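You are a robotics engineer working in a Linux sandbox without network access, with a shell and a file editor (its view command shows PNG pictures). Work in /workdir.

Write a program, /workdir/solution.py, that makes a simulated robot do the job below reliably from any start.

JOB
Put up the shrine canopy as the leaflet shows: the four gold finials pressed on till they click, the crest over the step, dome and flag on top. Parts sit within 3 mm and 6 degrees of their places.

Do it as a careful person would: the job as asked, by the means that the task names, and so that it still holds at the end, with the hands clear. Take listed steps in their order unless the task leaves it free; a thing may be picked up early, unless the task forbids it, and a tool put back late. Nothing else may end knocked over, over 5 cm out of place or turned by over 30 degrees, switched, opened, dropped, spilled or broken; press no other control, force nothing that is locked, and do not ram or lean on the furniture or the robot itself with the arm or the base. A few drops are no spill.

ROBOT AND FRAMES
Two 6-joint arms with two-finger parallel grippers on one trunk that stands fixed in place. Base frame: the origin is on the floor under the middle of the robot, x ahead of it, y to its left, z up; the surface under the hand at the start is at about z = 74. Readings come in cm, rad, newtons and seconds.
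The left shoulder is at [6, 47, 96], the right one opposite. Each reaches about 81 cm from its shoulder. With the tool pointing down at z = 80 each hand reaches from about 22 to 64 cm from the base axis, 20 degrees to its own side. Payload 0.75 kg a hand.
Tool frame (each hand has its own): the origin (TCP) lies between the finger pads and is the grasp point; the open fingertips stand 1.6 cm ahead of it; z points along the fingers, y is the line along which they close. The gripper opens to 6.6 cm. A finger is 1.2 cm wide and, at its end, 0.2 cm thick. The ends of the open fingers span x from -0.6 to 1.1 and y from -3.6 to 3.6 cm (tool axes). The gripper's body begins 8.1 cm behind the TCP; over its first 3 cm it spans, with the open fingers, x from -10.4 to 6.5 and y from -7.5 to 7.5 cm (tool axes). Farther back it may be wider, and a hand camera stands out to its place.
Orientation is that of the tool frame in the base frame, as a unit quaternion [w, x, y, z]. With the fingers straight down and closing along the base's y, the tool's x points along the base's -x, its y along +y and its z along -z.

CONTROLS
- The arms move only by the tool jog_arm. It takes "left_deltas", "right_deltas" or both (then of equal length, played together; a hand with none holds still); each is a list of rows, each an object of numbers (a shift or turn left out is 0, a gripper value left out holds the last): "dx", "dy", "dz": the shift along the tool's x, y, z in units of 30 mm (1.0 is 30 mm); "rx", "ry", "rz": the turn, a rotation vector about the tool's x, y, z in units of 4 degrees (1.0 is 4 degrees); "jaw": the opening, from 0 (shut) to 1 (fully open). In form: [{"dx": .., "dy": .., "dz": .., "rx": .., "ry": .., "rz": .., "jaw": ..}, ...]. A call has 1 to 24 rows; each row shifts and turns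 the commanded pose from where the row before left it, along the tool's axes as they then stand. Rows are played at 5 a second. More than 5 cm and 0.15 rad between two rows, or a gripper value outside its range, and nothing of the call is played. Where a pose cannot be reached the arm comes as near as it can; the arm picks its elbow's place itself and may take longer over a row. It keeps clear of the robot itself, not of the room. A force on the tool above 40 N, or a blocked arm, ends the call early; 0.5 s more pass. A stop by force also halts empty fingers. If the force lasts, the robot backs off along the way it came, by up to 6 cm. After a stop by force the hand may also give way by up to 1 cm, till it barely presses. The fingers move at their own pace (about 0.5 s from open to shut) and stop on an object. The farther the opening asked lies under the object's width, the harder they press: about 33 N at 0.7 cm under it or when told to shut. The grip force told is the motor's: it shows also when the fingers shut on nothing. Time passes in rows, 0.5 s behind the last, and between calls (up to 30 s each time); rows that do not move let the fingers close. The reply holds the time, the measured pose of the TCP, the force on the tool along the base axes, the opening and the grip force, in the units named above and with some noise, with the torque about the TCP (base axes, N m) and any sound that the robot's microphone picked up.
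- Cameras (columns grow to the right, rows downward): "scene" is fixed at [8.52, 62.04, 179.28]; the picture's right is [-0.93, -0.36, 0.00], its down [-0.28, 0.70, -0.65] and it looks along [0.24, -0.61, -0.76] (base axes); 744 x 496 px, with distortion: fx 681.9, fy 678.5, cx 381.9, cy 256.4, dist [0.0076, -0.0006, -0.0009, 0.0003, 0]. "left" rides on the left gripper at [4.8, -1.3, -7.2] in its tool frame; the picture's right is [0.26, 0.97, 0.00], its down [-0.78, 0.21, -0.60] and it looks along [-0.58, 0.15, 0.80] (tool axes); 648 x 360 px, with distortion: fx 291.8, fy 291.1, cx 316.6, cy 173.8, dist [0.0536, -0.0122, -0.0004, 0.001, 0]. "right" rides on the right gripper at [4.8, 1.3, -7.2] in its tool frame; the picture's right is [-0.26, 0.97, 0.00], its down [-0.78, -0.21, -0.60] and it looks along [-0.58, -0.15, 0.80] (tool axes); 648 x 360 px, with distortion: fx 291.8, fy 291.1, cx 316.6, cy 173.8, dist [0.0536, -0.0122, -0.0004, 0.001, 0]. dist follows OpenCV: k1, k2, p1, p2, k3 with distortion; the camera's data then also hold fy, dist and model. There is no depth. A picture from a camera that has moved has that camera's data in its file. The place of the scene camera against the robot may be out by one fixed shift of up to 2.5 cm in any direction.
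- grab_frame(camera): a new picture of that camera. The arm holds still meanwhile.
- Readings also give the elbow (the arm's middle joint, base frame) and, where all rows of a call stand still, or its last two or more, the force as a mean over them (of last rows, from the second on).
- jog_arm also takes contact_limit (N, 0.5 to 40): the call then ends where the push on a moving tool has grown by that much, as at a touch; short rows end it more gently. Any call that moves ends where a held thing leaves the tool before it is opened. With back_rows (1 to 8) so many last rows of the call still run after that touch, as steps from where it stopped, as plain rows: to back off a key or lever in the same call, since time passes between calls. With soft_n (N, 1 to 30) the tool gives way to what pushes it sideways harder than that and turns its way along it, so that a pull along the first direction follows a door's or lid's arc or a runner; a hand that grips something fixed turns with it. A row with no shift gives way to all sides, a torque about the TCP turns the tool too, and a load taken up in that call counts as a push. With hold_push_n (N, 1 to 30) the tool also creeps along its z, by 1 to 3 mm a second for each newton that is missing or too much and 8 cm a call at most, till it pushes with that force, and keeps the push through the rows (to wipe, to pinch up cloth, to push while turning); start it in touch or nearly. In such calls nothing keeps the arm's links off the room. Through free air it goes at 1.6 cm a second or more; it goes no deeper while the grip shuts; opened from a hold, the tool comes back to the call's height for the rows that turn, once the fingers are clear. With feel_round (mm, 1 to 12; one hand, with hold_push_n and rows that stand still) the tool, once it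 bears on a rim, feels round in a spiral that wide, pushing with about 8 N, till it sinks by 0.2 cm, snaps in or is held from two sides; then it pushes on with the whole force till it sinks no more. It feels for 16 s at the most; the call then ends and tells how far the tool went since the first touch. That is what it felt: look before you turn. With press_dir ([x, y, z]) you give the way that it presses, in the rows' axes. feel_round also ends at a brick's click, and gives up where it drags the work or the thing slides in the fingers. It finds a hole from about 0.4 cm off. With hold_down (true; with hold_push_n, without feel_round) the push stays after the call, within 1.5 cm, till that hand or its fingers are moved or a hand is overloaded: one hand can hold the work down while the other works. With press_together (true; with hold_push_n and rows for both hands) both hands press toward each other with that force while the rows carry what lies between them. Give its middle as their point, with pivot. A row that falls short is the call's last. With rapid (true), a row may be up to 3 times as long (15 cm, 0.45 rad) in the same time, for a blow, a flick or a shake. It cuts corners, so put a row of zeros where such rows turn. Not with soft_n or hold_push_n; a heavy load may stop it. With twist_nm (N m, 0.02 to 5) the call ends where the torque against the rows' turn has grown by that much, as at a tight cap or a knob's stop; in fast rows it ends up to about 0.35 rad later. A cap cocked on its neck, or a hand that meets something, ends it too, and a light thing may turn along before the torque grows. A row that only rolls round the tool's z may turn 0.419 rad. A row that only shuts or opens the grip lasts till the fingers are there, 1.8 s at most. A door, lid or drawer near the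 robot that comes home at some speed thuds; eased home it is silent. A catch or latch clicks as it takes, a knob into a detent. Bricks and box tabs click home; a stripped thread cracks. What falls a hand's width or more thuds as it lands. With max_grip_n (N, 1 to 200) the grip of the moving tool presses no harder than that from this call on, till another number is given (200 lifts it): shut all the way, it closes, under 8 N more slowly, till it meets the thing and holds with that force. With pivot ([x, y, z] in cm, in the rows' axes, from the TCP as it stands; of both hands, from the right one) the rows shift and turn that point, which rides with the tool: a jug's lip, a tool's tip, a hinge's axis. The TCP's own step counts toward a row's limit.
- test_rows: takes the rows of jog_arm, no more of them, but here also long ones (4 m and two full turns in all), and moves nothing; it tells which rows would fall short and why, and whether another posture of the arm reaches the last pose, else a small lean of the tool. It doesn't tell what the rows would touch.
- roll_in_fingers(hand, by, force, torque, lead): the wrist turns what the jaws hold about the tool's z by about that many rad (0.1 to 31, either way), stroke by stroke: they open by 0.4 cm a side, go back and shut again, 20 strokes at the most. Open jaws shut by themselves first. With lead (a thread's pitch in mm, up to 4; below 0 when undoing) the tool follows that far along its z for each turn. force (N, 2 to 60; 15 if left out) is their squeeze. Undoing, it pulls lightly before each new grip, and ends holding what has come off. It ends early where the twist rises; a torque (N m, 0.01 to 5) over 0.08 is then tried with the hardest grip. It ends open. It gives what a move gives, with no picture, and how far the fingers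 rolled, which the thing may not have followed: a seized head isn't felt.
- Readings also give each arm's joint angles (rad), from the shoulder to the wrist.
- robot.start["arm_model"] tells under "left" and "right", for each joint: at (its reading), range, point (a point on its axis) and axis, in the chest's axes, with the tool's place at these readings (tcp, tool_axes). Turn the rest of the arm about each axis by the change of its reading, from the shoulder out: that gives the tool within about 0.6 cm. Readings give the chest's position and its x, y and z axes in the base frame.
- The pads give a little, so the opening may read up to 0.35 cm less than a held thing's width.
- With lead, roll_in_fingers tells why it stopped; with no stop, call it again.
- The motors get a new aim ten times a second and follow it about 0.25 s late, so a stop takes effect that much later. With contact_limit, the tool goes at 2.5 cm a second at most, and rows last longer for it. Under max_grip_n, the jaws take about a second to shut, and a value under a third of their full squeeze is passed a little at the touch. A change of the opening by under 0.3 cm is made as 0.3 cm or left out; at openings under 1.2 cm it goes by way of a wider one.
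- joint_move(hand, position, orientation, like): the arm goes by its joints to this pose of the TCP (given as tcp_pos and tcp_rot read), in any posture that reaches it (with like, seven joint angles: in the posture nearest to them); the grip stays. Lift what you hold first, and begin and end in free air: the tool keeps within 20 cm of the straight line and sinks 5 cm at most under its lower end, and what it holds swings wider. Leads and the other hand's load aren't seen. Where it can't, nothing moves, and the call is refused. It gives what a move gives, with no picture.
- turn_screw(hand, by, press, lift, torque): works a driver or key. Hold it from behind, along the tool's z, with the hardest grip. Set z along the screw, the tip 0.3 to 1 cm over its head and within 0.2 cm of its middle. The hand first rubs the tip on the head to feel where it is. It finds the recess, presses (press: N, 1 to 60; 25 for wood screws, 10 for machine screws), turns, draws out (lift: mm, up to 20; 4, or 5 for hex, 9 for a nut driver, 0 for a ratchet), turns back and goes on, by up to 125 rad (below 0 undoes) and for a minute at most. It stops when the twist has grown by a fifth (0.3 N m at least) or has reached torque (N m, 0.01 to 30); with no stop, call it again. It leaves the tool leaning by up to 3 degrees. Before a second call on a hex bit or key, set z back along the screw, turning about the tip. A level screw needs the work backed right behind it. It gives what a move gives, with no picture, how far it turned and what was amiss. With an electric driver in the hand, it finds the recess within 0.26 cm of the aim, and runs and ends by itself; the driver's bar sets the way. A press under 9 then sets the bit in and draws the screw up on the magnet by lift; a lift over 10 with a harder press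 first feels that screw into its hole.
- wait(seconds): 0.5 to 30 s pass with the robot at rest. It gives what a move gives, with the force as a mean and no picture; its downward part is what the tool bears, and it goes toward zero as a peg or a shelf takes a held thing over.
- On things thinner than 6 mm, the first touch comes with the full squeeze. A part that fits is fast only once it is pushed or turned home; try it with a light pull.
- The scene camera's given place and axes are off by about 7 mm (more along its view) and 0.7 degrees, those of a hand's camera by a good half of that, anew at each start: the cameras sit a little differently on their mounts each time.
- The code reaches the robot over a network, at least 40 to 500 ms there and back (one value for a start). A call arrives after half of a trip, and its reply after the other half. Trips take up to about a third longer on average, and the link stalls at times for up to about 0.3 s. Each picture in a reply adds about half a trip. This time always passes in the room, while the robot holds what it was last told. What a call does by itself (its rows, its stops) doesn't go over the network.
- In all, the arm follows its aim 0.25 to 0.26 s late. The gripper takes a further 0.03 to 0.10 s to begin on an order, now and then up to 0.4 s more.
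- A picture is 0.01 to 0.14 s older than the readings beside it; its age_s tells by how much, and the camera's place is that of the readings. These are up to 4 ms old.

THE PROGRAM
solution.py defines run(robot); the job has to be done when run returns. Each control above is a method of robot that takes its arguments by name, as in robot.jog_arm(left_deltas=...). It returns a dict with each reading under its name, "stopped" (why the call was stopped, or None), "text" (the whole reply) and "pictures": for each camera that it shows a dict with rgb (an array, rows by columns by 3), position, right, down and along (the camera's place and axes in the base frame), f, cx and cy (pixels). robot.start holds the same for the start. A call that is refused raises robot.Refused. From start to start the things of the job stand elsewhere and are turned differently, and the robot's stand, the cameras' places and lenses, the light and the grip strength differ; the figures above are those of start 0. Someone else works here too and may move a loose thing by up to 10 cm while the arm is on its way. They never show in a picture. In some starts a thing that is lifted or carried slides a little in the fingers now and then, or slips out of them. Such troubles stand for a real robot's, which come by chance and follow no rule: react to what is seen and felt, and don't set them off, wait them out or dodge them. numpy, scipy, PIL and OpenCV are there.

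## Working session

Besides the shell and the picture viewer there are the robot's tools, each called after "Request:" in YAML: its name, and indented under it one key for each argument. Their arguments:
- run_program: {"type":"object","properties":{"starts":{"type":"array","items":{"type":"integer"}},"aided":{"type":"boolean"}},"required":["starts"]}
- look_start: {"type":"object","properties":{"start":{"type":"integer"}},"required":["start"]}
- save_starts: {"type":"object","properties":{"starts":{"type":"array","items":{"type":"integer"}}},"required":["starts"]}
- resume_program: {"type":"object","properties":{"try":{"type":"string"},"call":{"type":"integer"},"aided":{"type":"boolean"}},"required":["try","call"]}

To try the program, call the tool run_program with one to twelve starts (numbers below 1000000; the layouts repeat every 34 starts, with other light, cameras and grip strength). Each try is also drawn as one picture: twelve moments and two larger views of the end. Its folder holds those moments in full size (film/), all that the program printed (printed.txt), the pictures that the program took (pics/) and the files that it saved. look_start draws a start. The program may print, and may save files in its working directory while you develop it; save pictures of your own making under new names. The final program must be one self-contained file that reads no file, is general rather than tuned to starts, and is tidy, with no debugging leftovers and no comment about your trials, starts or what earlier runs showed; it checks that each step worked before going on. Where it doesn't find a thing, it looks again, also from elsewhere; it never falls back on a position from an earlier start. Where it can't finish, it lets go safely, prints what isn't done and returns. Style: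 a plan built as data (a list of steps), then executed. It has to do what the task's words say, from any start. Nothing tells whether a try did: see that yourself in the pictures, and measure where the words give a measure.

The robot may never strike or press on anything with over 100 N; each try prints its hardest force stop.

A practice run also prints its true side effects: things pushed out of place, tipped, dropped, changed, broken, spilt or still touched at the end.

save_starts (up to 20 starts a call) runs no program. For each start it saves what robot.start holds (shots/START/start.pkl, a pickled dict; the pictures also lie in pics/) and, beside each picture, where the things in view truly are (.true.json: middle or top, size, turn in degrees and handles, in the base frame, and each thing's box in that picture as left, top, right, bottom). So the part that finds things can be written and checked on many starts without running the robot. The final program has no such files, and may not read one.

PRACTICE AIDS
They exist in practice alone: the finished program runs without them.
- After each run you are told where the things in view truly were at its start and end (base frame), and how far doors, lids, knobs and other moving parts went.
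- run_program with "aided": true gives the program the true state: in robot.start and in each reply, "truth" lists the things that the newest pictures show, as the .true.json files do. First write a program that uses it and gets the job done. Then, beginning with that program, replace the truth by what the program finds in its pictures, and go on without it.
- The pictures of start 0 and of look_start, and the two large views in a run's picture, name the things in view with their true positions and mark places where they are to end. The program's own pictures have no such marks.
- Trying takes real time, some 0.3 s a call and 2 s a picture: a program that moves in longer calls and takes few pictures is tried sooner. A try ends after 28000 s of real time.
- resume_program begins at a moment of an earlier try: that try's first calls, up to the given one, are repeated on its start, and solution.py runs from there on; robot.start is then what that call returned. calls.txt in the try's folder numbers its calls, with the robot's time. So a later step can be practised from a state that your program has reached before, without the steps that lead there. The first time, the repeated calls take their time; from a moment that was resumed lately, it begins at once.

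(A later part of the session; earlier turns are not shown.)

```bash
cd /workdir && cat src/70_grasps.py src/80_handling.py
```

```text
# ---------------------------------------------------------------- grasps

ROUND, FACES = range(0, 360, 15), (0, 180)
# Two widths leave little room for the fingers: the wall between a slot and the plinth's edge, and the flag's collar.
WALL, COLLAR = 1.76, 1.3
# Point between the pads, its lead over the TCP, width, sides, leans from the part's axis, cost.
GRASP_FAMILIES = {
    "plinth": [((x, y, PLINTH_TOP - 0.35), 1.35, WALL, sides, range(0, 41, 10), 0)
               for x, y, sides in ((0, 7.12, FACES), (-8.62, 0, (90, 270)), (8.62, 0, (90, 270)))],
    "screen": [((0, 0, 8.3), 0, 0.6, FACES, range(0, 46, 15), 0)]
    + [family for side, sign in ((0, -1), (180, 1)) for family in (
        ((sign * 3.4, 0, 7.6), 0, 0.6, (side,), range(15, 91, 15), 0.3),
        ((sign * 4.9, 0, 7.6), 0.5, 0.6, (side,), range(45, 91, 15), 1.2),
        ((sign * 3.8, 0, 4.0), 0, 0.6, (side,), range(45, 121, 15), 0.6))],
    "railing": [((0, 0, 2.6), 0.3, 0.6, FACES, range(0, 61, 15), 0)]
    + [((x, 0, 3.25), 1.1, 0.6, FACES, (0, 8, 16), 1.0) for x in (-3, -1.5, 0, 1.5, 3)]
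    + [((x, 0, 2.6), 0.3, 0.6, (side,), range(0, 106, 15), 0.6) for side, x in ((0, -2.8), (180, 2.8))],
    "crest": [((0, 0, 1.9), 0.4, 0.6, FACES, range(0, 61, 15), 0)]
    + [((x, 0, 1.2), 0.8, 0.6, (side,), range(30, 121, 15), 1.0) for side, x in ((0, -3.0), (180, 3.0))],
    "pillar": [((0, 0, 11.8), 0, 2.2, ROUND, range(0, 91, 15), 0.6),
               ((0, 0, 6.9), 0, 1.7, ROUND, range(45, 121, 15), 0),
               ((0, 0, 0.6), 0.3, 2.2, ROUND, range(90, 151, 30), 1.5)],
    "roof": [((0, 0, 2.6), 0.9, 5.2, ROUND, (0, 12, 22, 32, 45), 0)],
    "finial": [((0, 0, 1.35), 0.7, 2.1, ROUND, range(0, 121, 15), 0)],
    "dome": [((0, 0, 4.75), 1.25, 1.8, ROUND, range(0, 31, 15), 0),
             ((0, 0, 1.6), 0.4, 5.4, ROUND, range(0, 166, 15), 6.0),
             ((0, 0, -0.65), 1.2, 1.6, ROUND, range(105, 181, 15), 0)],
    "flag": [((0, 0, 0.65), 1.15, COLLAR, ROUND, range(0, 136, 15), 0),
             ((0, 0, 4.4), 0.5, 0.5, FACES, range(0, 91, 15), 1.0),
             ((0, 0, 0.35), 1.4, COLLAR, ROUND, (45, 55, 65, 75), 0.8),
             ((0, 0, 0.65), 1.3, COLLAR, ROUND, (80, 90, 100), 0.8),
             ((0, 0, 0.95), 1.4, COLLAR, ROUND, (105, 115, 125, 135), 0.8)],
}
SYMMETRY = {name: turn(2, np.array(ROUND if name in TURNED else FACES if name == "railing" else (0,)) * DEG)
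            for name in GRASP_FAMILIES}
# How deep each part goes into its seat.
DEPTH = {"plinth": 0, "screen": 1.4, "railing": 1.4, "pillar": 1.4, "roof": 2.0,
         "finial": 1.0, "crest": 1.0, "dome": 1.2, "flag": 1.4}
BACK_OFF, LIFT, HAND_OVER = 5.0, 3.0, 5.0


def opening(width):
    return min(FULL_GAP, width + {WALL: 0.5, COLLAR: 0.8}.get(width, 1.5))


def leant(point, side, lean, roll, lead):
    """The tool's pose with a point so far ahead of its TCP, leant from the upright to a side and rolled (degrees)."""
    return shift(point) @ turn(2, side * DEG) @ turn(1, -lean * DEG) @ DOWN @ turn(2, roll * DEG) @ shift(0, 0, -lead)


@dataclass
class Grasps:
    """Poses of the tool in a part's frame; those of one kind differ by a symmetry of the part."""
    tools: np.ndarray
    widths: np.ndarray
    costs: np.ndarray
    kinds: np.ndarray

    def best_of_kind(self, costs):
        best = np.full(self.kinds.max() + 1, np.inf)
        np.minimum.at(best, self.kinds, costs)
        return best[self.kinds]


@cache
def grasps_of(name):
    found, kinds, part = [], {}, Scene([(SHAPES[name], np.eye(4))], hulls=True)
    for point, lead, width, sides, leans, cost in GRASP_FAMILIES[name]:
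        for side, lean, roll in product(sides, leans, FACES):
            if lean == 0 and roll:
                continue
            tool = leant(point, side, lean, roll, lead)
            balls = carried(hand_balls(opening(width)), tool @ shift(0, 0, [0, -1.5, -3]))
            if width == WALL or part.room(balls).min() > 0.1:
                kind = (point[0] * (-1 if side else 1), point[2], lean, roll) if len(SYMMETRY[name]) > 1 else len(found)
                found.append((tool, width, cost, kinds.setdefault(kind, len(kinds))))
    return Grasps(*map(np.array, zip(*found)))


# The finger tips on a finial's shoulder, either side of its knob.
KNOB = 1.5
ON_SHOULDER = np.array([leant((0, 0, 2.05), *angles, 1.6) for angles in product(ROUND, (0, 8, 16, 24, 32), FACES)])
# The finger tips either side of the screen's top, which can be so far from side to side.
SWAY = 2.6
ASTRIDE = np.array([shift(0, -0.1, 10.3) @ turn(0, tilt * DEG) @ leant((0, 0, 0), 0, lean, roll, 0.9)
                    for tilt, lean, roll in product((0, 10, 20, 30), range(45, -46, -15), FACES)])


def access(hand, name, pose, tools, widths, obstacles):
    """How awkward it is to take a part from a pose, or to leave it there, with each grasp."""
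    at = pose @ tools
    joints, cost = solve(hand, at)
    back = solve(hand, at @ shift(0, 0, -BACK_OFF), joints)
    up = solve(hand, shift(0, 0, DEPTH[name] + LIFT) @ at, joints)
    for posture, apart in (back, up):
        cost += np.where((apart < 1.1) & (posture[:, 4] * joints[:, 4] > 0.03), 0, np.inf)
    cost += 1.2 * lean_of(at @ DOWN) ** 2
    for width in np.unique(widths):
        mine = np.nonzero((widths == width) & np.isfinite(cost))[0]
        room = Room(hand, obstacles, (width, opening(width)))
        for postures, ample in ((joints, 1.0), (back[0], 1.5), (up[0], 1.2), ((joints + back[0]) / 2, 1.2)):
            if len(mine):
                lack = np.maximum(0, ample - room.at(postures[mine], 1.5))
                cost[mine] += np.where(lack < 1.12, 1.2 * lack ** 2 + 25 * np.maximum(0, lack - 0.9), np.inf)
                mine = mine[lack < 1.12]
    return cost


def leanings(part):
    """How a part may be leant as it is taken, and what that costs: a plate has play in its slot."""
    leans = (0, 4.5, -4.5) if part.name in ("screen", "railing") and part.parent is not None else (0,)
    return [(shift(0, 0, -0.7) @ turn(0, lean * DEG) @ shift(0, 0, 0.7), abs(lean) / 3) for lean in leans]


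def clash(name, tool, width, least=0.5):
    """For each grasp, how much it is in the way of another hand that holds the part."""
    grasps, half = grasps_of(name), opening(width) / 2
    angle = np.arccos(np.clip(grasps.tools[:, :3, 2] @ tool[:3, 2], -1, 1))
    cost = np.where(angle > 50 * DEG, 0.5 * np.maximum(0, 2.2 - angle) ** 2, np.inf)
    hand = [(FINGERS[0], shift(0, half, 0)), (FINGERS[1], shift(0, -half, 0)), (PALM, np.eye(4)),
            (FINGERS[0], shift(0, width / 2, 0)), (FINGERS[1], shift(0, -width / 2, 0))]
    scene = Scene([(shape, tool @ pose) for shape, pose in hand])
    for other in np.unique(grasps.widths):
        mine = np.nonzero((grasps.widths == other) & np.isfinite(cost))[0]
        if len(mine):
            balls = hand_balls((other, opening(other)))
            balls[:, 3] += np.clip(-0.1 * balls[:, 2], 0, 0.8)
            free = scene.room(carried(balls, grasps.tools[mine]))
            cost[mine] += np.where(free > least, np.maximum(0, 2.2 - free) ** 2, np.inf)
    return cost


@cache
def clash_of(name, index):
    grasps = grasps_of(name)
    return grasps.best_of_kind(clash(name, grasps.tools[index], grasps.widths[index], 0.8))


def with_hand_over(name, values):
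    """What it costs to seat a part from each grasp if it may pass to the other hand once more."""
    grasps, better = grasps_of(name), dict(values)
    for hand in HANDS:
        theirs = values[OTHER[hand]]
        firsts = np.unique(grasps.kinds, return_index=True)[1]
        for index in firsts[theirs[firsts] < 2 * HAND_OVER + theirs.min()]:
            better[hand] = np.minimum(better[hand], theirs[index] + HAND_OVER + clash_of(name, index))
    return better


# ---------------------------------------------------------------- handling the parts

GRIPPED = np.array([0.15, 0.08, 0.15, 1.2 * DEG, 2.5 * DEG, 1.2 * DEG])
SLIPPED = np.array([0.1, 0.015, 0.1, 0.3 * DEG, 1.5 * DEG, 0.3 * DEG])
BUMPED = spread(0.06, 0.002, 0.01, 0.3)
SHAKEN = spread(0.1, 0.02, 1, 0.5)
KNOCKED = spread(0.06, 0.04, 3, 0.6)
SEEN_FROM_AFAR = spread(0.07, 0.02, 1.2, 1.0)
EMPTY = 0.15
# A finial is too small for two hands; it passes from one to the other by way of these spots on the roof.
RELAY = shift([-6.2, 6.2], 0, ROOF_TOP)


@dataclass
class Place:
    """A seat on a base, and the turns of a part under which it fits there."""
    base: Thing
    seat: np.ndarray
    turns: np.ndarray

    def needed(self, world, part):
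        """How far a hand has to bring a part; the flag drops the last bit."""
        return world.pose(self.base) @ self.seat @ shift(0, 0, 0.35 * (part.name == "flag"))


class Handler(Scout):
    """Takes parts, passes them from hand to hand, and draws boards over the table."""

    def __init__(self, robot):
        super().__init__(robot)
        self.width, self.setbacks = dict.fromkeys(HANDS, 0.0), Counter()
        self.forget_failures()

    def taking_costs(self, hand, part, pose, more=()):
        """What each grasp costs with a part at a pose; those like one that just failed cost more."""
        grasps = grasps_of(part.name)
        costs = access(hand, part.name, pose, grasps.tools, grasps.widths, self.obstacles([part]) + list(more))
        costs += strain(hand, pose @ grasps.tools)
        for tool in self.failed[hand]:
            costs += 4 * np.exp(-norm((pose @ grasps.tools - tool) * (1, 1, 1, 0.1), axis=(1, 2)) ** 2)
        return costs

    def placing_costs(self, hand, part, poses):
        """What it costs, for each grasp, to leave a part in the best of some poses."""
        grasps = grasps_of(part.name)
        return grasps.costs + grasps.best_of_kind(np.min([self.taking_costs(hand, part, pose) for pose in poses], 0))

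    def routes(self, part, place):
        """For each hand and grasp, what it costs to get from there to a place, with two hand-overs at most."""
        poses = [place.needed(self.world, part)]
        direct = {hand: self.placing_costs(hand, part, poses) + self.setbacks[hand] for hand in HANDS}
        if part.name == "finial":
            poses = self.world.pose(place.base) @ RELAY
            return {hand: np.minimum(direct[hand], self.placing_costs(hand, part, poses) + HAND_OVER - 1)
                    for hand in HANDS}
        return with_hand_over(part.name, with_hand_over(part.name, direct))

    def choose(self, parts, routes):
        """The least cost of taking one of some parts on a route, and the hand, part, leaning and grasp for it."""
        takes = []
        for part, hand in product(parts, HANDS):
            for lean, extra in leanings(part):
                costs = extra + self.taking_costs(hand, part, self.world.pose(part) @ lean) + routes[hand]
                takes.append((costs.min(), hand, part, lean, costs.argmin()))
        return min(takes, key=lambda take: take[0])

    def route_cost(self, part, pose, routes, way):
        """The least cost of taking a part from a pose once the shrine stands at the end of the plinth's way."""
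        shrine = [(SHRINE, end) for end in way[-1:]]
        return min((self.taking_costs(hand, part, pose, shrine) + routes[hand]).min() for hand in HANDS)

    def reach_for(self, hand, part, grasp, width):
        """Bring the open fingers round a part, guided by their own camera."""
        world, planned = self.world, self.world.pose(part) @ grasp
        joints, cost = solve(hand, planned)
        joints, apart = solve(hand, planned @ shift(0, 0, -BACK_OFF), joints)
        if np.isinf(cost + apart):
            raise NoWay(f"the {part.name} is out of reach")
        self.jaws(hand, opening(width))
        self.travel(hand, joints)
        if part.parent not in HANDS:
            world.loosen(part, SEEN_FROM_AFAR)
        for stages in ((BACK_OFF, 2.0), (0,)):
            self.look(hand)
            if norm((world.pose(part) @ grasp - planned)[:3, 3]) > 1.5:
                raise Trouble(f"the {part.name} has moved")
            if stages[0]:
                self.insist(part)
            for back in stages:
                if not self.close_in(hand, world.pose(part) @ grasp, back):
                    raise Astray(part)

    def close_in(self, hand, goal, back):
        """Take the tool to a pose, or so far back from it; tell whether nothing held it off."""
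        goal = goal @ shift(0, 0, -back)
        for move in range(3):
            miss = (inv(self.world.tool(hand)) @ goal)[:3, 3]
            off = norm(miss * (1, 1, 0 if back else 1))
            if move and (abs(miss[2]) > 1.2 or self.push_on(hand) > 11):
                self.relax(hand)
                return norm(miss) < 0.7
            if off < (0.3 if back == BACK_OFF else 0.13) and abs(miss[2]) < 0.8:
                break
            if move:
                self.nudge(hand, goal[:3, 3] - self.world.tool(hand)[:3, 3])
            else:
                self.glide(hand, goal)
        return True

    def grip(self, hand, part, grasp, width):
        """Shut the fingers; they centre the part and turn it to lie flat between them."""
        world = self.world
        self.jaws(hand, 0)
        self.width[hand] = world.gap[hand]
        if not max(0.05, width - 0.55) < world.gap[hand] < width + 0.35:
            self.jaws(hand, opening(width))
            raise Astray(part)
        off = to_twist(inv(world.tool(hand)) @ world.pose(part) @ grasp)
        return from_twist(off * (1, 0, 1, 0, 1, 0)) @ inv(grasp)

    def lay_hold(self, hand, part, grasp, width, play=0):
        """Reach for a part and grip it. A hand whose last tries failed aims a little to one side, then the other."""
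        aside = (0, 0.2, -0.2)[len(self.failed[hand]) % 3]
        self.failed[hand].append(self.world.pose(part) @ grasp)
        self.reach_for(hand, part, grasp @ shift(0, aside, 0), width + play)
        return self.grip(hand, part, grasp, width)

    def forget_failures(self):
        self.failed = {hand: [] for hand in HANDS}

    def pick(self, hand, part, lean, index):
        world, grasps = self.world, grasps_of(part.name)
        grasp, width, base = grasps.tools[index], grasps.widths[index], part.parent
        self.park(OTHER[hand])
        held = self.lay_hold(hand, part, lean @ grasp, width, 2 * norm((lean @ grasp - grasp)[:3, 3]))
        world.put(part, held @ lean, hand, GRIPPED)
        self.lift(hand)
        self.forget_failures()
        if base is not None:
            world.loosen(base.root, 2 * BUMPED)
        self.look(hand)

    def pull_nearer(self, part):
        """Pinch a loose part askew, where no proper grasp reaches it, and pull it towards the shoulder."""
        world, grasps, takes = self.world, grasps_of(part.name), []
        tools = part.pose @ grasps.tools
        tips, widths = shift(apply(tools, [(0, 0, 1.2)])[:, 0]), grasps.widths + 0.7
        for hand, swivel in product(HANDS, (-45, -30, -15, 15, 30, 45)):
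            askew = tips @ turn(2, swivel * DEG) @ inv(tips) @ tools
            costs = abs(swivel) / 10 + access(hand, part.name, np.eye(4), askew, widths, self.obstacles([]))
            takes.append((costs.min(), hand, askew[costs.argmin()], widths[costs.argmin()]))
        cost, hand, tool, width = min(takes, key=lambda take: take[0])
        if np.isinf(cost):
            raise NoWay(f"no hand can reach the {part.name}")
        self.park(OTHER[hand])
        self.reach_for(hand, part, inv(part.pose) @ tool, width)
        self.jaws(hand, 0)
        step = shift(*5 * unit((SHOULDER[hand] - tool[:3, 3])[:2]), 0)
        self.glide(hand, shift(0, 0, 0.4) @ step @ world.tool(hand))
        self.jaws(hand, opening(width))
        world.put(part, step @ part.pose, None, spread(1.0, 0.2, 5, 20))
        self.back_off(hand)
        self.find(part)

    def let_go(self, hand):
        self.jaws(hand, opening(self.width[hand] + 0.1))

    def lift(self, hand):
        """Draw the held part out of its seat and up; at the end of the arm's reach, also a little inwards."""
        for height in (DEPTH[self.held(hand).name] + 0.3, LIFT - 0.3):
            goal = shift(0, 0, height) @ self.world.tool(hand)
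            short = max(0, 0.45 - inverse(hand, goal)[1])
            self.glide(hand, shift(short * unit(SHOULDER[hand] - goal[:3, 3])) @ goal, step=0.6)

    def back_off(self, hand):
        self.glide(hand, self.world.tool(hand) @ shift(0, 0, -BACK_OFF))

    def get_clear(self, hand):
        """Take a hand out of a tight spot: straight up with a part, backwards without."""
        part, gap = self.held(hand), self.world.gap[hand]
        if not part and gap > EMPTY and self.reply[f"{hand}_finger_force"] > 4:
            self.jaws(hand, opening(gap))
        if self.room(hand).at(self.posture(hand)) < 1.0:
            with suppress(Trouble):
                if part:
                    self.lift(hand)
                else:
                    self.back_off(hand)

    def free_spots(self, part, way):
        """Poses in which a part can rest off the plinth's way; a finial also on the roof, the roof only on its tray."""
        world = self.world
        if part.name == "roof":
            return world.pose(world.named("roof tray")) @ ROOF_SPOT @ turn(2, np.arange(-12, 13, 4) * DEG)
        rests = np.concatenate([turn(2, RNG.uniform(0, 7, 1500)) @ poses[0] for poses, _ in resting_poses(part.name)])
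        left, right = (world.named(name).pose[1, 3] for name in BOARDS[:2])
        spots = RNG.uniform((-17, right - 25, 0), (12, left + 25, 0), (len(rests), 3)) + (world.trays_x(), 0, TABLE)
        taken = Scene(self.obstacles(world.family(part)) + [(SHRINE, pose) for pose in way], hulls=True)
        poses = shift(spots) @ rests
        poses = poses[taken.room(carried(shape_balls(part.shape), poses)) > 2.5]
        if part.name == "finial" and not len(way):
            roof = world.pose(world.named("roof"))
            poses = np.concatenate([roof @ spot @ SYMMETRY[part.name] for spot in RELAY] + [poses])
        return poses

    def set_down(self, hand, routes, way):
        """Lay a held part on a free spot from which, given routes, it can be taken on one."""
        world, part = self.world, self.held(hand)
        poses = shift(0, 0, 0.15) @ self.free_spots(part, way)
        tools = poses @ inv(part.pose)
        costs = access(hand, part.name, np.eye(4), tools, np.full(len(tools), self.width[hand] + 0.1),
                       self.obstacles(world.family(part)))
        spots = np.nonzero(costs < costs.min(initial=np.inf) + 4)[0][:40]
        costs = [costs[k] + (self.route_cost(part, poses[k], routes, way) if routes else 0) for k in spots]
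        if not np.isfinite(costs).any():
            raise NoWay(f"there is no spot to lay the {part.name} on")
        tool = tools[spots[np.argmin(costs)]]
        self.park(OTHER[hand])
        self.travel(hand, solve(hand, shift(0, 0, 3) @ tool, solve(hand, tool)[0])[0])
        self.look(hand)
        self.glide(hand, tool)
        self.let_go(hand)
        world.put(part, world.pose(part), None, spread(0.7, 0.3, 8, 8))
        self.back_off(hand)
        self.find(part)

    def meeting(self, giver, part, grasp):
        """A posture of the giving arm in which the other can come for the part in a grasp."""
        taker, count, front = OTHER[giver], 4000, self.world.trays_x() - 12
        poses = shift(RNG.uniform((front, -20, 88), (front + 16, 20, 112), (count, 3)))
        poses[:, :3, :3] = Rotation.random(count, RNG).as_matrix()
        beside = norm((poses - self.world.named("plinth").pose)[:, :2, 3], axis=1)
        cost, postures = 0.06 * (poses[:, 2, 3] - 88) + 0.15 * np.maximum(0, 16 - beside), {}
        for hand, tool in ((giver, inv(part.pose)), (taker, grasp)):
            joints, awkward = solve(hand, poses @ tool)
            back, apart = solve(hand, poses @ tool @ shift(0, 0, -BACK_OFF), joints)
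            cost += awkward + np.where((apart < 0.8) & (back[:, 4] * joints[:, 4] > 0.05), 0, np.inf)
            postures[hand] = np.stack([joints, back], 1)
        cost += 0.1 * np.abs(postures[giver][:, 0] - self.posture(giver)).sum(1)
        rooms = {giver: Room(giver, self.obstacles([part]), self.width[giver], [(part.shape, part.pose)]),
                 taker: Room(taker, self.obstacles([part]), FULL_GAP)}
        for k in np.argsort(cost)[:min(60, np.isfinite(cost).sum())]:
            arm = Room(taker, [(ARM, links(giver, postures[giver][k, 0])[3])], FULL_GAP)
            if all(rooms[h].at(postures[h][k], 4).min() > 3 for h in HANDS) and arm.at(postures[taker][k]).min() > 2:
                return postures[giver][k, 0]
        return None

    def hand_over(self, giver, part, routes, limit):
        """Pass a part to the other hand if a route from there costs less than a limit; tell whether it did."""
        world, grasps, taker = self.world, grasps_of(part.name), OTHER[giver]
        costs = HAND_OVER + routes[taker] + clash(part.name, inv(part.pose), self.width[giver] + 0.1)
        for index in np.argsort(costs)[:min(12, (costs < limit).sum())]:
            grasp, width = grasps.tools[index], grasps.widths[index]
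            posture = self.meeting(giver, part, grasp)
            if posture is not None:
                break
        else:
            return False
        self.park(taker)
        self.travel(giver, posture)
        world.loosen(part, SLIPPED)
        self.look(giver)
        self.watch(taker, part, taker, grasp[:3, 3])
        self.look(taker)
        self.reach_for(taker, part, grasp, width)
        world.put(part, self.grip(taker, part, grasp, width), taker, GRIPPED)
        self.let_go(giver)
        self.back_off(giver)
        self.look(giver, taker)
        return True

    def handle_for(self, board, goal, handles):
        """The handle, hand and grasp to draw a board with, and how far towards a pose they take it."""
        world = self.world
        for share in (1, 0.6, 0.3):
            end, takes = between(board.pose, goal, share), []
            for handle, hand in product(handles, HANDS):
                grasps, there = grasps_of(handle.name), end @ inv(board.pose) @ world.pose(handle)
                costs = self.taking_costs(hand, handle, world.pose(handle)) + access(
                    hand, handle.name, there, grasps.tools, grasps.widths, self.obstacles(world.family(board)))
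                takes.append((costs.min(), handle, hand, costs.argmin(), end))
            cost, *best = min(takes, key=lambda take: take[0])
            if cost < 9 + 4 * max(map(len, self.failed.values())):
                return best
        raise NoWay(f"the {board.name} cannot be drawn")

    def draw(self, board, goal, handles):
        """Draw a board over the table towards a pose, holding it by itself or by a part on it."""
        world = self.world
        handle, hand, index, end = self.handle_for(board, goal, handles)
        grasp, width = grasps_of(handle.name).tools[index], grasps_of(handle.name).widths[index]
        self.park(OTHER[hand])
        way = np.array([between(board.pose, end, share) for share in (0, 0.5, 1)])
        tools = way @ inv(board.pose) @ world.pose(handle) @ grasp
        self.watch(OTHER[hand], board, None, work=[tools, tools @ shift(0, 0, -BACK_OFF - 3)])
        self.lay_hold(hand, handle, grasp, width)
        hold, height = inv(board.pose) @ world.tool(hand), world.tool(hand)[2, 3]
        try:
            for _ in range(int(apart_by(board.pose, end) / 2.5) + 2):
                left = apart_by(board.pose, end)
                if left < 0.8:
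                    break
                pose = between(board.pose, end, min(1 + 0.4 / left, 3.5 / left))
                tool = pose @ hold
                tool[2, 3] = height + 0.1
                self.glide(hand, tool, step=0.6)
                board.pose = pose
                world.loosen(board, spread(0.4, 0.05, 0.5, 3))
                self.look(hand, OTHER[hand])
                self.insist(board)
                if world.gap[hand] < self.width[hand] - 0.5:
                    raise Trouble(f"the {board.name} slipped from the fingers")
            self.forget_failures()
            self.relax(hand)
            self.jaws(hand, opening(width))
        finally:
            level = shift(*board.pose[:2, 3], TABLE) @ turn(2, heading(board.pose[:, 0]))
            world.put(board, level, None, ON_TABLE)
        self.back_off(hand)
        self.look(hand, OTHER[hand])
```

```bash
cd /workdir && cat src/85_seating.py src/90_job.py src/95_plan.py
```

```text
# ---------------------------------------------------------------- seating a part

# Half the length of a plate's tab, and the tilt at which its first corner goes in.
TABS = {"screen": (5.0, 5 * DEG), "railing": (3.2, 7 * DEG), "crest": (2.0, 9 * DEG)}
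# How far a finial stands above its seat until it is pressed home, and the forces for that.
CLICK, PUSHES = 0.18, (13, 17, 21, 25)
# Where a tip can wait, against the mouth of its hole, until the cameras have found it.
WAITING = np.array([(x, y, LIFT + z) for z, x, y in product((0, 2), (0, -1.2, 1.2), (0, -1.2, 1.2))])
# The cameras can be off by more than a hole forgives. A tip that keeps landing on the rim is aimed beside the hole:
# so far, and in a direction so much turned from that in which the watching camera looks.
SEARCH = [(0, 0)] * 3 + [(0.18 + 0.015 * k, 2.4 * k) for k in range(6)]


class Seating:
    """Brings a held part's tip into its hole, under both cameras, and lowers it."""

    def __init__(self, rig, hand, part, base, seat):
        self.rig, self.world, self.hand, self.part, self.base, self.seat = rig, rig.world, hand, part, base, seat
        self.depth, self.drift = DEPTH[part.name], np.zeros(3)
        toward_hand = 1 if inv(part.pose)[0, 3] > 0 else -1
        for side in (toward_hand, -toward_hand):
            half, self.tilt = side * np.array(TABS.get(part.name, (0, 0)))
            self.tip, self.outward = np.array([half, 0, -self.depth]), np.sign(half)
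            self.mouth = seat @ shift(half, 0, 0)
            self.feet = [(x, y, -self.depth) for x, y in (CORNERS if part.name == "roof" else ((half, 0), (-half, 0)))]
            joints, _ = solve(hand, self.seated())
            self.waiting, apart = solve(hand, self.tool_for(WAITING, self.tilt), joints)
            if apart[0] < 1.5:
                self.detours = np.where(apart < 1.5, norm(WAITING - WAITING[0], axis=1), np.inf)
                return
        raise NoWay(f"the place of the {part.name} is out of reach")

    def tool_for(self, place, tilt):
        """The tool's pose with the tip at a place against the mouth of the hole."""
        tip = self.world.pose(self.base) @ self.mouth @ shift(place) @ turn(1, tilt)
        return tip @ shift(-self.tip) @ inv(self.part.pose)

    def seated(self):
        return self.tool_for((0, 0, -self.depth), 0)

    def now(self, points):
        return apply(inv(self.world.pose(self.base) @ self.mouth) @ self.world.pose(self.part), points)

    def tip_now(self):
        return self.now([self.tip])[0]

    def still_to_go(self):
        return self.now(self.feet)[:, 2].max() + self.depth

    def glide(self, place, tilt, step=1.0, push=0):
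        self.rig.glide(self.hand, self.tool_for(place, tilt), step, apply(self.part.pose, [self.tip])[0], push)

    def slide(self, place):
        """Take the tip to a place without turning the hand."""
        step = (self.world.pose(self.base) @ self.seat)[:3, :3] @ (place - self.tip_now())
        self.rig.glide(self.hand, shift(step) @ self.world.tool(self.hand), 0.6)

    def measure(self, touched=True):
        if touched:
            self.world.loosen(self.part, SLIPPED)
            for thing in dict.fromkeys((self.base.root, self.base)):
                self.world.loosen(thing, BUMPED)
        self.rig.look(self.hand, OTHER[self.hand])
        self.rig.insist(self.base, self.part)
        return self.tip_now()

    def watch(self, stay):
        work = [self.seated(), self.seated() @ shift(0, 0, -BACK_OFF)]
        self.rig.watch(OTHER[self.hand], self.part, self.base, self.tip, stay, work)
        self.measure(False)

    def approach(self):
        rig, hand = self.rig, self.hand
        rig.park(OTHER[hand])
        room = rig.room(hand).at(self.waiting, 1.6)
        costs = 0.15 * self.detours + 0.3 * strain(hand, forward(hand, self.waiting)) - room
        rig.travel(hand, self.waiting[costs.argmin()])
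        self.world.loosen(self.part, SLIPPED)
        rig.look(hand)
        self.watch(0.0)
        if np.isinf(rig.seating_turn(hand, self.part, Place(self.base, self.seat, np.eye(4)[None]))[1]):
            raise Trouble(f"the {self.part.name} has shifted in the fingers")
        if WAITING[costs.argmin(), :2].any():
            self.glide(WAITING[costs.argmin()] * (0, 0, 1), self.tilt)

    def aim_beside(self, distance, angle):
        """Take the mouth of the hole to lie a little off its place; a slot only crosswise."""
        mouth = self.seat @ shift(self.tip[0], 0, 0)
        sight = -(inv(self.world.pose(self.base) @ mouth) @ self.world.camera(OTHER[self.hand]))[:, 3]
        angle += heading(sight * (not self.outward, 1, 1, 1))
        self.mouth = mouth @ shift(distance * np.cos(angle) * (not self.outward), distance * np.sin(angle), 0)

    def enter(self):
        """Lower the tip over the hole, steering as it goes; tell whether it went in."""
        over, across = np.array([-0.35 * self.outward, 0, 0]), (0.3 if self.outward else 1, 1, 0)
        self.glide(over + (0, 0, 1.2), self.tilt)
        self.measure(False)
        for height in (0.7, 0.35, 0.3):
            miss = self.tip_now() - over
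            if norm(miss * across) > 0.07 or miss[2] > 0.6:
                self.slide(over + (0, 0, height))
        for depth in (0.5, 0.6, 0.75):
            self.slide(over - self.drift - (0, 0, depth))
            tip = self.measure()
            if tip[2] < -0.3 and (self.outward or self.still_to_go() < self.depth - 0.15):
                return True
            miss = (tip - over) * across
            self.drift = np.clip(self.drift + 0.35 * miss, -0.25, 0.25)
            if norm(miss) > 0.2 or self.rig.push_on(self.hand) > 10:
                break
        return False

    def level(self):
        """Slide a tab's corner to the end of its slot, then lower the other corner; tell whether it is still in."""
        for _ in range(3):
            tip = self.tip_now()
            if tip[0] * self.outward > -0.05:
                break
            self.rig.nudge(self.hand, (self.world.pose(self.base) @ self.seat)[:3, 0] * (0.1 * self.outward - tip[0]))
            self.measure()
        self.glide((0.12 * self.outward, 0, np.clip(self.tip_now()[2], -0.6, -0.4)), 0, 0.25)
        return self.measure()[2] < -0.15

    def lower(self):
        """Lower the part step by step, with a light push where it stalls; tell whether it came down."""
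        stalls, rest = 0, CLICK if self.part.name == "finial" else 0
        while self.still_to_go() > rest + 0.12 and stalls < 3 and (not stalls or self.rig.push_on(self.hand) < 13):
            before = self.still_to_go()
            self.glide((0, 0, max(rest - 0.12, before - 0.9) - self.depth), 0, 0.4, 3 * stalls)
            self.measure()
            stalls += self.still_to_go() > before - 0.12
        return self.still_to_go() < 0.55

    def run(self):
        self.approach()
        misses = 0
        for attempt in range(len(SEARCH)):
            self.aim_beside(*SEARCH[misses])
            if not self.enter():
                misses += 1
            elif (not self.outward or self.level()) and self.lower():
                return
            self.slide(self.tip_now() * (1, 1, 0) + (0, 0, 1.8))
            if attempt in (1, 5):
                self.watch(np.inf)
        raise Trouble(f"the {self.part.name} does not go in")


# ---------------------------------------------------------------- the job

class Builder(Handler):
    """The steps of the job. A step that is done already does nothing, so the plan can be begun anew."""

    drawn, tray_home = False, None

    def clear_hands(self):
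        """Note what has slipped away, and take the hands out of tight spots, an empty one first."""
        for hand in HANDS:
            if self.held(hand) and self.world.gap[hand] < EMPTY:
                self.world.lose(self.held(hand))
        for hand in sorted(HANDS, key=lambda hand: bool(self.held(hand))):
            self.get_clear(hand)

    def recover(self, trouble):
        """Get the hands clear, and bring the model back in line with the table."""
        world = self.world
        self.clear_hands()
        doubted = self.vouched = trouble.thing if isinstance(trouble, Astray) else None
        if doubted and doubted.parent in HANDS:
            if not self.confirm(doubted):
                self.lay_aside(doubted.parent)
        elif doubted and not doubted.lost:
            if doubted.parent is not None:
                world.loosen(doubted, SHAKEN)
            for thing in dict.fromkeys((doubted.root, doubted)):
                self.find(thing)
        for thing in world.things:
            if self.surveyed and thing.lost and thing.parent is None:
                self.find(thing)

    def lay_aside(self, hand, routes=None):
        """Set a part down where neither the plinth nor the shrine will be; the screen goes back into its tray."""
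        world, part = self.world, self.held(hand)
        if part.name == "screen":
            self.seat(part, Place(world.named("parts tray"), SCREEN_SLOT, SYMMETRY["screen"]), np.eye(4))
        elif world.named("roof").seat is not None:
            self.set_down(hand, routes, [])
        else:
            self.set_down(hand, routes, [world.named("plinth").pose] if self.drawn else self.plinth_way())

    def free_hands(self):
        for hand in filter(self.held, HANDS):
            self.lay_aside(hand)

    def seating_turn(self, hand, part, place):
        """The turn of the held part under which this hand can seat it best, and the cost."""
        costs = access(hand, part.name, place.needed(self.world, part), place.turns @ inv(part.pose),
                       np.full(len(place.turns), self.width[hand] + 0.1), self.obstacles([part]))
        return place.turns[costs.argmin()], costs.min()

    def take(self, parts, routes):
        """Pick up one of some like parts for a route or, if none allows that, in any way."""
        for _ in range(5):
            self.free_hands()
            cost, hand, part, *grasp = self.choose(parts, routes)
            if np.isinf(cost) or len(self.failed[hand]) > 1:
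                cost, hand, part, *grasp = self.choose(parts, dict.fromkeys(HANDS, grasps_of(part.name).costs))
            if np.isfinite(cost):
                with suppress(NoWay):
                    return self.pick(hand, part, *grasp)
            elif part.parent is None:
                self.find(part)
                self.pull_nearer(part)
        raise NoWay(f"no hand can take the {part.name}")

    def fetch(self, parts, place):
        """Get one of some like parts into a hand that can seat it; returns it and its turn."""
        routes, passes = self.routes(parts[0], place), 0
        for _ in range(10):
            part = next((part for part in parts if part.parent in HANDS), None)
            if part is None:
                on_base, on_table = ([part for part in parts if part.parent is on] for on in (place.base, None))
                self.take(on_base or on_table or parts, routes)
                continue
            hand = part.parent
            spin, cost = self.seating_turn(hand, part, place)
            cost += self.setbacks[hand]
            if cost > 12 and passes < 3 and self.hand_over(hand, part, routes, cost):
                passes += 1
            elif np.isfinite(cost):
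                return part, spin
            else:
                self.setbacks[hand] += 3
                routes, passes = self.routes(part, place), 0
                self.lay_aside(hand, routes)
        raise NoWay(f"found no grasp in which the {parts[0].name} can be seated")

    def offset(self, part, place):
        """The twist from a place to a part, under the turn that fits best; both faces of a plate look alike."""
        turns = SYMMETRY["railing"] if part.name in PLATES else place.turns
        off = inv(self.world.pose(place.base) @ place.seat @ turns) @ self.world.pose(part)
        return to_twist(off[off[:, 0, 0].argmax()]) * (1, 1, 1, 1, 1, part.name not in TURNED)

    def sits(self, part, place):
        off = self.offset(part, place)
        if part.name == "finial":
            return norm(off[:3] - (0, 0, CLICK)) < 0.45 and norm(off[3:]) < 10 * DEG
        off[3] *= 0.6 if part.name == "screen" else 1
        return norm(off[:3]) < 0.28 and norm(off[3:]) < (4 if part.name == "flag" else 5) * DEG

    def bring(self, parts, place):
        part, spin = self.fetch(parts, place)
        self.seat(part, place, spin)

    def seat(self, part, place, spin):
        """Seat a held part at a place, under a turn, and see that it sits there."""
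        world = self.world
        hand, seat = part.parent, place.seat if part.name in TURNED else place.seat @ spin
        seating, snaps = Seating(self, hand, part, place.base, place.seat @ spin), self.snaps
        self.setbacks[hand] += 2
        seating.run()
        self.setbacks.clear()
        if part.name == "finial" and self.snaps == snaps:
            self.press(hand, seating.seated(), PUSHES)
        else:
            self.relax(hand)
        rise = 0.06 + abs(seating.still_to_go()) / 2 + CLICK * (part.name == "finial")
        loose = spread(0.08, rise, 2, 4 if part.name == "flag" else 1)
        part.fast = self.snaps > snaps and part.name == "finial"
        world.put(part, seat, place.base, SEATED if part.fast else loose)
        self.let_go(hand)
        self.back_off(hand)
        self.look(hand, OTHER[hand])
        if not part.fast and (part.name in PLAY or not self.shows(part, 0.6) or not self.sits(part, place)):
            self.find(part)
        if not self.sits(part, place):
            raise Trouble(f"the {part.name} does not sit in its place")
        self.vouched = None

    def fit(self, name, base, seat):
        """Fill a seat of the shrine, unless a part sits in it already."""
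        world, place = self.world, Place(self.world.named(base), seat, SYMMETRY[name])
        parts = [thing for thing in world.things if thing.name == name]
        while not any(part.seat is seat for part in parts):
            part = next((part for part in parts if part.parent not in HANDS and self.sits(part, place)), None)
            if part is None:
                self.bring([part for part in parts if part.seat is None and not part.fast], place)
                continue
            if part.parent is not place.base:
                pose = inv(world.pose(place.base)) @ world.pose(part)
                if name in TURNED:  # A round part is taken to face as its base does; the flag's seat goes by that.
                    pose = pose @ turn(2, -heading(pose[:, 0]))
                world.put(part, pose, place.base, SEATED)
            part.seat = seat

    def best_hand(self, part, tools, gaps, extra=0):
        """The hand, and which of some tool poses, to work on a part with the finger tips."""
        obstacles = self.obstacles([part])
        costs = {hand: access(hand, part.name, np.eye(4), tools, gaps, obstacles) + strain(hand, tools)
                 + extra + self.setbacks[hand] for hand in HANDS}
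        hand = min(HANDS, key=lambda hand: costs[hand].min())
        if np.isinf(costs[hand].min()):
            raise NoWay(f"no hand can get at the {part.name}")
        self.setbacks[hand] += 2
        self.park(OTHER[hand])
        return hand, costs[hand].argmin()

    def set_upright(self, screen, place):
        """Centre the top of the screen between the finger tips, without squeezing it."""
        tools = place.needed(self.world, screen) @ ASTRIDE
        hand, index = self.best_hand(screen, tools, np.full(len(tools), SWAY))
        self.reach_for(hand, place.base, place.seat @ ASTRIDE[index], SWAY)
        self.jaws(hand, 0.8 + 1.4 * abs(ASTRIDE[index, 1, 2]))
        self.jaws(hand, opening(SWAY))
        self.world.put(screen, place.seat, place.base, SEATED)
        self.back_off(hand)

    def check_screen(self, base, seat):
        """Before the roof goes on, see whether a pillar has tipped the screen in its slot, and put that right."""
        world, screen, roof = self.world, self.world.named("screen"), self.world.named("roof")
        place = Place(world.named(base), seat, SYMMETRY["screen"])
        if roof.parent is not None or roof.pose[2, 3] > TABLE + PILLAR_TOP:
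            return
        with suppress(NoWay):
            for tries_left in (3, 2, 1, 0):
                world.put(screen, screen.pose, screen.parent, KNOCKED)
                self.find(screen)
                if not tries_left or not self.sits(screen, place) or abs(self.offset(screen, place)[3]) < 2.2 * DEG:
                    break
                self.set_upright(screen, place)
        self.setbacks.clear()
        self.fit("screen", base, seat)

    def press_shoulder(self, part):
        """Press on a finial's shoulder with the finger tips."""
        tools = self.world.pose(part) @ ON_SHOULDER
        hand, index = self.best_hand(part, tools, np.full(len(tools), KNOB), 15 * lean_of(tools @ DOWN) ** 2)
        tool = ON_SHOULDER[index]
        self.reach_for(hand, part, shift(0, 0, 0.3) @ tool, KNOB)
        self.jaws(hand, KNOB)
        part.fast = self.press(hand, self.world.pose(part) @ tool, PUSHES)
        self.jaws(hand, opening(KNOB))
        self.back_off(hand)

    def press_home(self, seat):
        """Press a finial that gave no snap again, until it gives one or is seen to be down."""
        part = next(thing for thing in self.world.things if thing.seat is seat)
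        place = Place(part.parent, seat, SYMMETRY[part.name])
        for allowed in (0.06, 0.1, 0.14, 0.18):
            if not part.fast:
                self.press_shoulder(part)
                self.world.put(part, seat, place.base, SEATED if part.fast else spread(0.05, CLICK, 2, 1))
            if not part.fast:
                self.find(part)
                if not self.sits(part, place):
                    raise Trouble("the finial has come off")
                part.fast = self.offset(part, place)[2] < allowed
        if not part.fast:
            raise Trouble("the finial does not snap home")
        part.seat = seat
        self.setbacks.clear()

    def plinth_way(self):
        """Poses of the plinth from where it is to where both arms reach it well, clear of the trays."""
        world, plinth = self.world, self.world.named("plinth")
        trays = Scene(world.placed(world.named(name) for name in BOARDS[:2]))
        goals = shift(max(33.0, world.trays_x() - 11), np.arange(-45, 20), TABLE) @ turn(2, -90 * DEG)
        ways = np.array([[between(plinth.pose, goal, share) for share in np.linspace(0, 1, 8)] for goal in goals])
        room = trays.room(carried(shape_balls(plinth.shape), ways))
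        tight = np.maximum(0, np.minimum(0.5, room[:, 0]) - room.min(1)) + np.maximum(0, 1.5 - room[:, -1])
        return ways[(np.abs(goals[:, 1, 3]) + 20 * tight).argmin()]

    def clear_way(self, name, height):
        """Move the dome or the flag if it is in the plinth's way or, after that, would end up behind the shrine."""
        world, thing = self.world, self.world.named(name)
        if any(other.seat is not None for other in world.things):
            return
        way = self.plinth_way()
        routes = self.routes(thing, Place(None, way[-1] @ shift(0, 0, height), SYMMETRY[name]))
        if thing.parent not in HANDS:
            swept = Scene([(SHAPES["plinth"], pose) for pose in way])
            if (self.route_cost(thing, world.pose(thing), routes, way) < 14 if self.drawn
                    else thing.parent or swept.room(carried(shape_balls(thing.shape), thing.pose)) > 2.5):
                return
        if name == "dome" and thing.parent is None and self.stow_dome(thing):
            return
        if thing.parent not in HANDS:
            self.take([thing], dict.fromkeys(HANDS, grasps_of(name).costs))
        self.lay_aside(thing.parent, routes)

    def stow_dome(self, dome):
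        """Put the dome into its hole in the roof's tray, if that is free and within reach; tell whether it was."""
        world, roof = self.world, self.world.named("roof")
        hole = Place(world.named("roof tray"), shift(*DOME_HOLE, TRAY_TOP), SYMMETRY["dome"])
        self.find(roof)
        room = Scene(world.placed([roof])).room(carried(shape_balls(dome.shape), hole.needed(world, dome)))
        if room < 0.3 or self.choose([dome], self.routes(dome, hole))[0] >= 14:
            return False
        self.bring([dome], hole)
        return True

    def draw_plinth(self):
        plinth = self.world.named("plinth")
        goal = self.plinth_way()[-1]
        for _ in range(5):
            if apart_by(plinth.pose, goal) < (4.5 if self.drawn else 1.8):
                self.drawn = True
                return
            self.free_hands()
            self.draw(plinth, goal, [t for t in self.world.family(plinth) if t.name in ("plinth", "railing", "screen")])
        raise Trouble("the plinth does not come nearer")

    def draw_tray(self, goal):
        tray = self.world.named("parts tray")
        self.free_hands()
        self.draw(tray, goal, [thing for thing in self.world.family(tray) if thing.name == "railing"])

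    def reach_screen(self, base, seat):
        """Draw the parts tray towards the left arm until that can take the screen."""
        world, tray, screen = self.world, self.world.named("parts tray"), self.world.named("screen")
        place = Place(world.named(base), seat, SYMMETRY["screen"])
        while screen.parent is tray and self.choose([screen], self.routes(screen, place))[0] > 12:
            self.tray_home = tray.pose if self.tray_home is None else self.tray_home
            if apart_by(tray.pose, self.tray_home) > 11:
                return
            self.draw_tray(shift(*3.4 * unit(SHOULDER["left"][:2] - world.pose(screen)[:2, 3]), 0) @ tray.pose)

    def return_tray(self):
        tray = self.world.named("parts tray")
        for _ in range(4):
            if self.tray_home is None or norm((tray.pose - self.tray_home)[:2, 3]) < 3.8:
                self.tray_home = None
                return
            self.draw_tray(between(self.tray_home, tray.pose, 2.5 / apart_by(tray.pose, self.tray_home)))
        raise Trouble("the tray does not go back")

    def inspect(self):
        """Look the shrine over from both sides, and take the hands clear of it."""
        world, flag = self.world, self.world.named("flag")
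        places = {part: Place(part.parent, part.seat, SYMMETRY[part.name]) for part in (world.named("crest"), flag)}
        for hand in HANDS:
            self.park(OTHER[hand])
            self.watch(hand, flag, hand, stay=np.inf)
            self.look(hand)
            if self.relocate(flag):
                raise Astray(flag)
            self.insist(*map(world.named, ("plinth", "roof", "crest", "dome", "flag")))
        for part, place in places.items():
            if not self.sits(part, place):
                part.seat = None
                raise Trouble(f"the {part.name} has shifted")
        for hand in HANDS:
            self.park(hand)

    def give_up(self):
        """Let go of all that is held, on the table if there is no better place, and take the hands clear."""
        for attempt, hand in product(range(4), HANDS):
            with suppress(Trouble):
                self.clear_hands()
                if self.held(hand) and attempt:
                    self.set_down(hand, None, [])
                elif self.held(hand):
                    self.lay_aside(hand)
                self.park(hand)


def on_plinth(x, y, yaw=0):
    return "plinth", shift(x, y, PLINTH_TOP) @ turn(2, yaw * DEG)


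def finial_steps(corner, x, y):
    seat = shift(x, y, ROOF_TOP)
    return [(f"{corner} finial", Builder.fit, ("finial", "roof", seat)),
            (f"press the {corner} finial home", Builder.press_home, (seat,))]


ROOF_SEAT = PLINTH_TOP + PILLAR_TOP
BACK = on_plinth(0, 5.9)
CLEAR_WAY = [
    ("get the flag out of the way", Builder.clear_way, ("flag", ROOF_SEAT + HUB_TOP + DOME_TOP)),
    ("get the dome out of the way", Builder.clear_way, ("dome", ROOF_SEAT + HUB_TOP)),
]
PLAN = [
    ("find the parts", Builder.survey, ()),
    *CLEAR_WAY,
    ("draw the plinth within reach", Builder.draw_plinth, ()),
    *CLEAR_WAY,
    ("bring the screen within reach", Builder.reach_screen, BACK),
    ("back screen", Builder.fit, ("screen", *BACK)),
    ("put the tray back", Builder.return_tray, ()),
    ("right railing", Builder.fit, ("railing", *on_plinth(7.4, 0, 90))),
    ("left railing", Builder.fit, ("railing", *on_plinth(-7.4, 0, 90))),
    ("back right pillar", Builder.fit, ("pillar", *on_plinth(7.4, 5.9))),
    ("back left pillar", Builder.fit, ("pillar", *on_plinth(-7.4, 5.9))),
    ("front right pillar", Builder.fit, ("pillar", *on_plinth(7.4, -5.9))),
    ("front left pillar", Builder.fit, ("pillar", *on_plinth(-7.4, -5.9))),
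    ("see that the screen is still upright", Builder.check_screen, BACK),
    ("roof", Builder.fit, ("roof", "plinth", shift(0, 0, ROOF_SEAT))),
    *finial_steps("back right", 7.4, 5.9),
    *finial_steps("front right", 7.4, -5.9),
    *finial_steps("back left", -7.4, 5.9),
    *finial_steps("front left", -7.4, -5.9),
    ("crest", Builder.fit, ("crest", "roof", shift(0, -6.8, ROOF_TOP))),
    ("dome", Builder.fit, ("dome", "roof", shift(0, 0, HUB_TOP))),
    ("flag", Builder.fit, ("flag", "dome", shift(0, 0, DOME_TOP))),
    ("look the shrine over", Builder.inspect, ()),
]
ATTEMPTS = 8


def run(robot):
    """Go through the plan. After a trouble, sort things out and go through it again, which skips what is done."""
    builder, failures, trouble, at = Builder(robot), Counter(), None, 0
    while failures[at] < ATTEMPTS:
        try:
            if trouble:
                builder.recover(trouble)
            for at, (_, action, arguments) in enumerate(PLAN):
                action(builder, *arguments)
            print("The shrine canopy is up.")
            return
        except (Trouble, ValueError) as new:  # A fit or a search with nothing to go by raises a ValueError.
            print(f"{PLAN[at][0]}: {new}")
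            failures[at] += 1
            trouble = new
    builder.give_up()
    print("Not done:", ", ".join(title for title, _, _ in PLAN[at:]))
```

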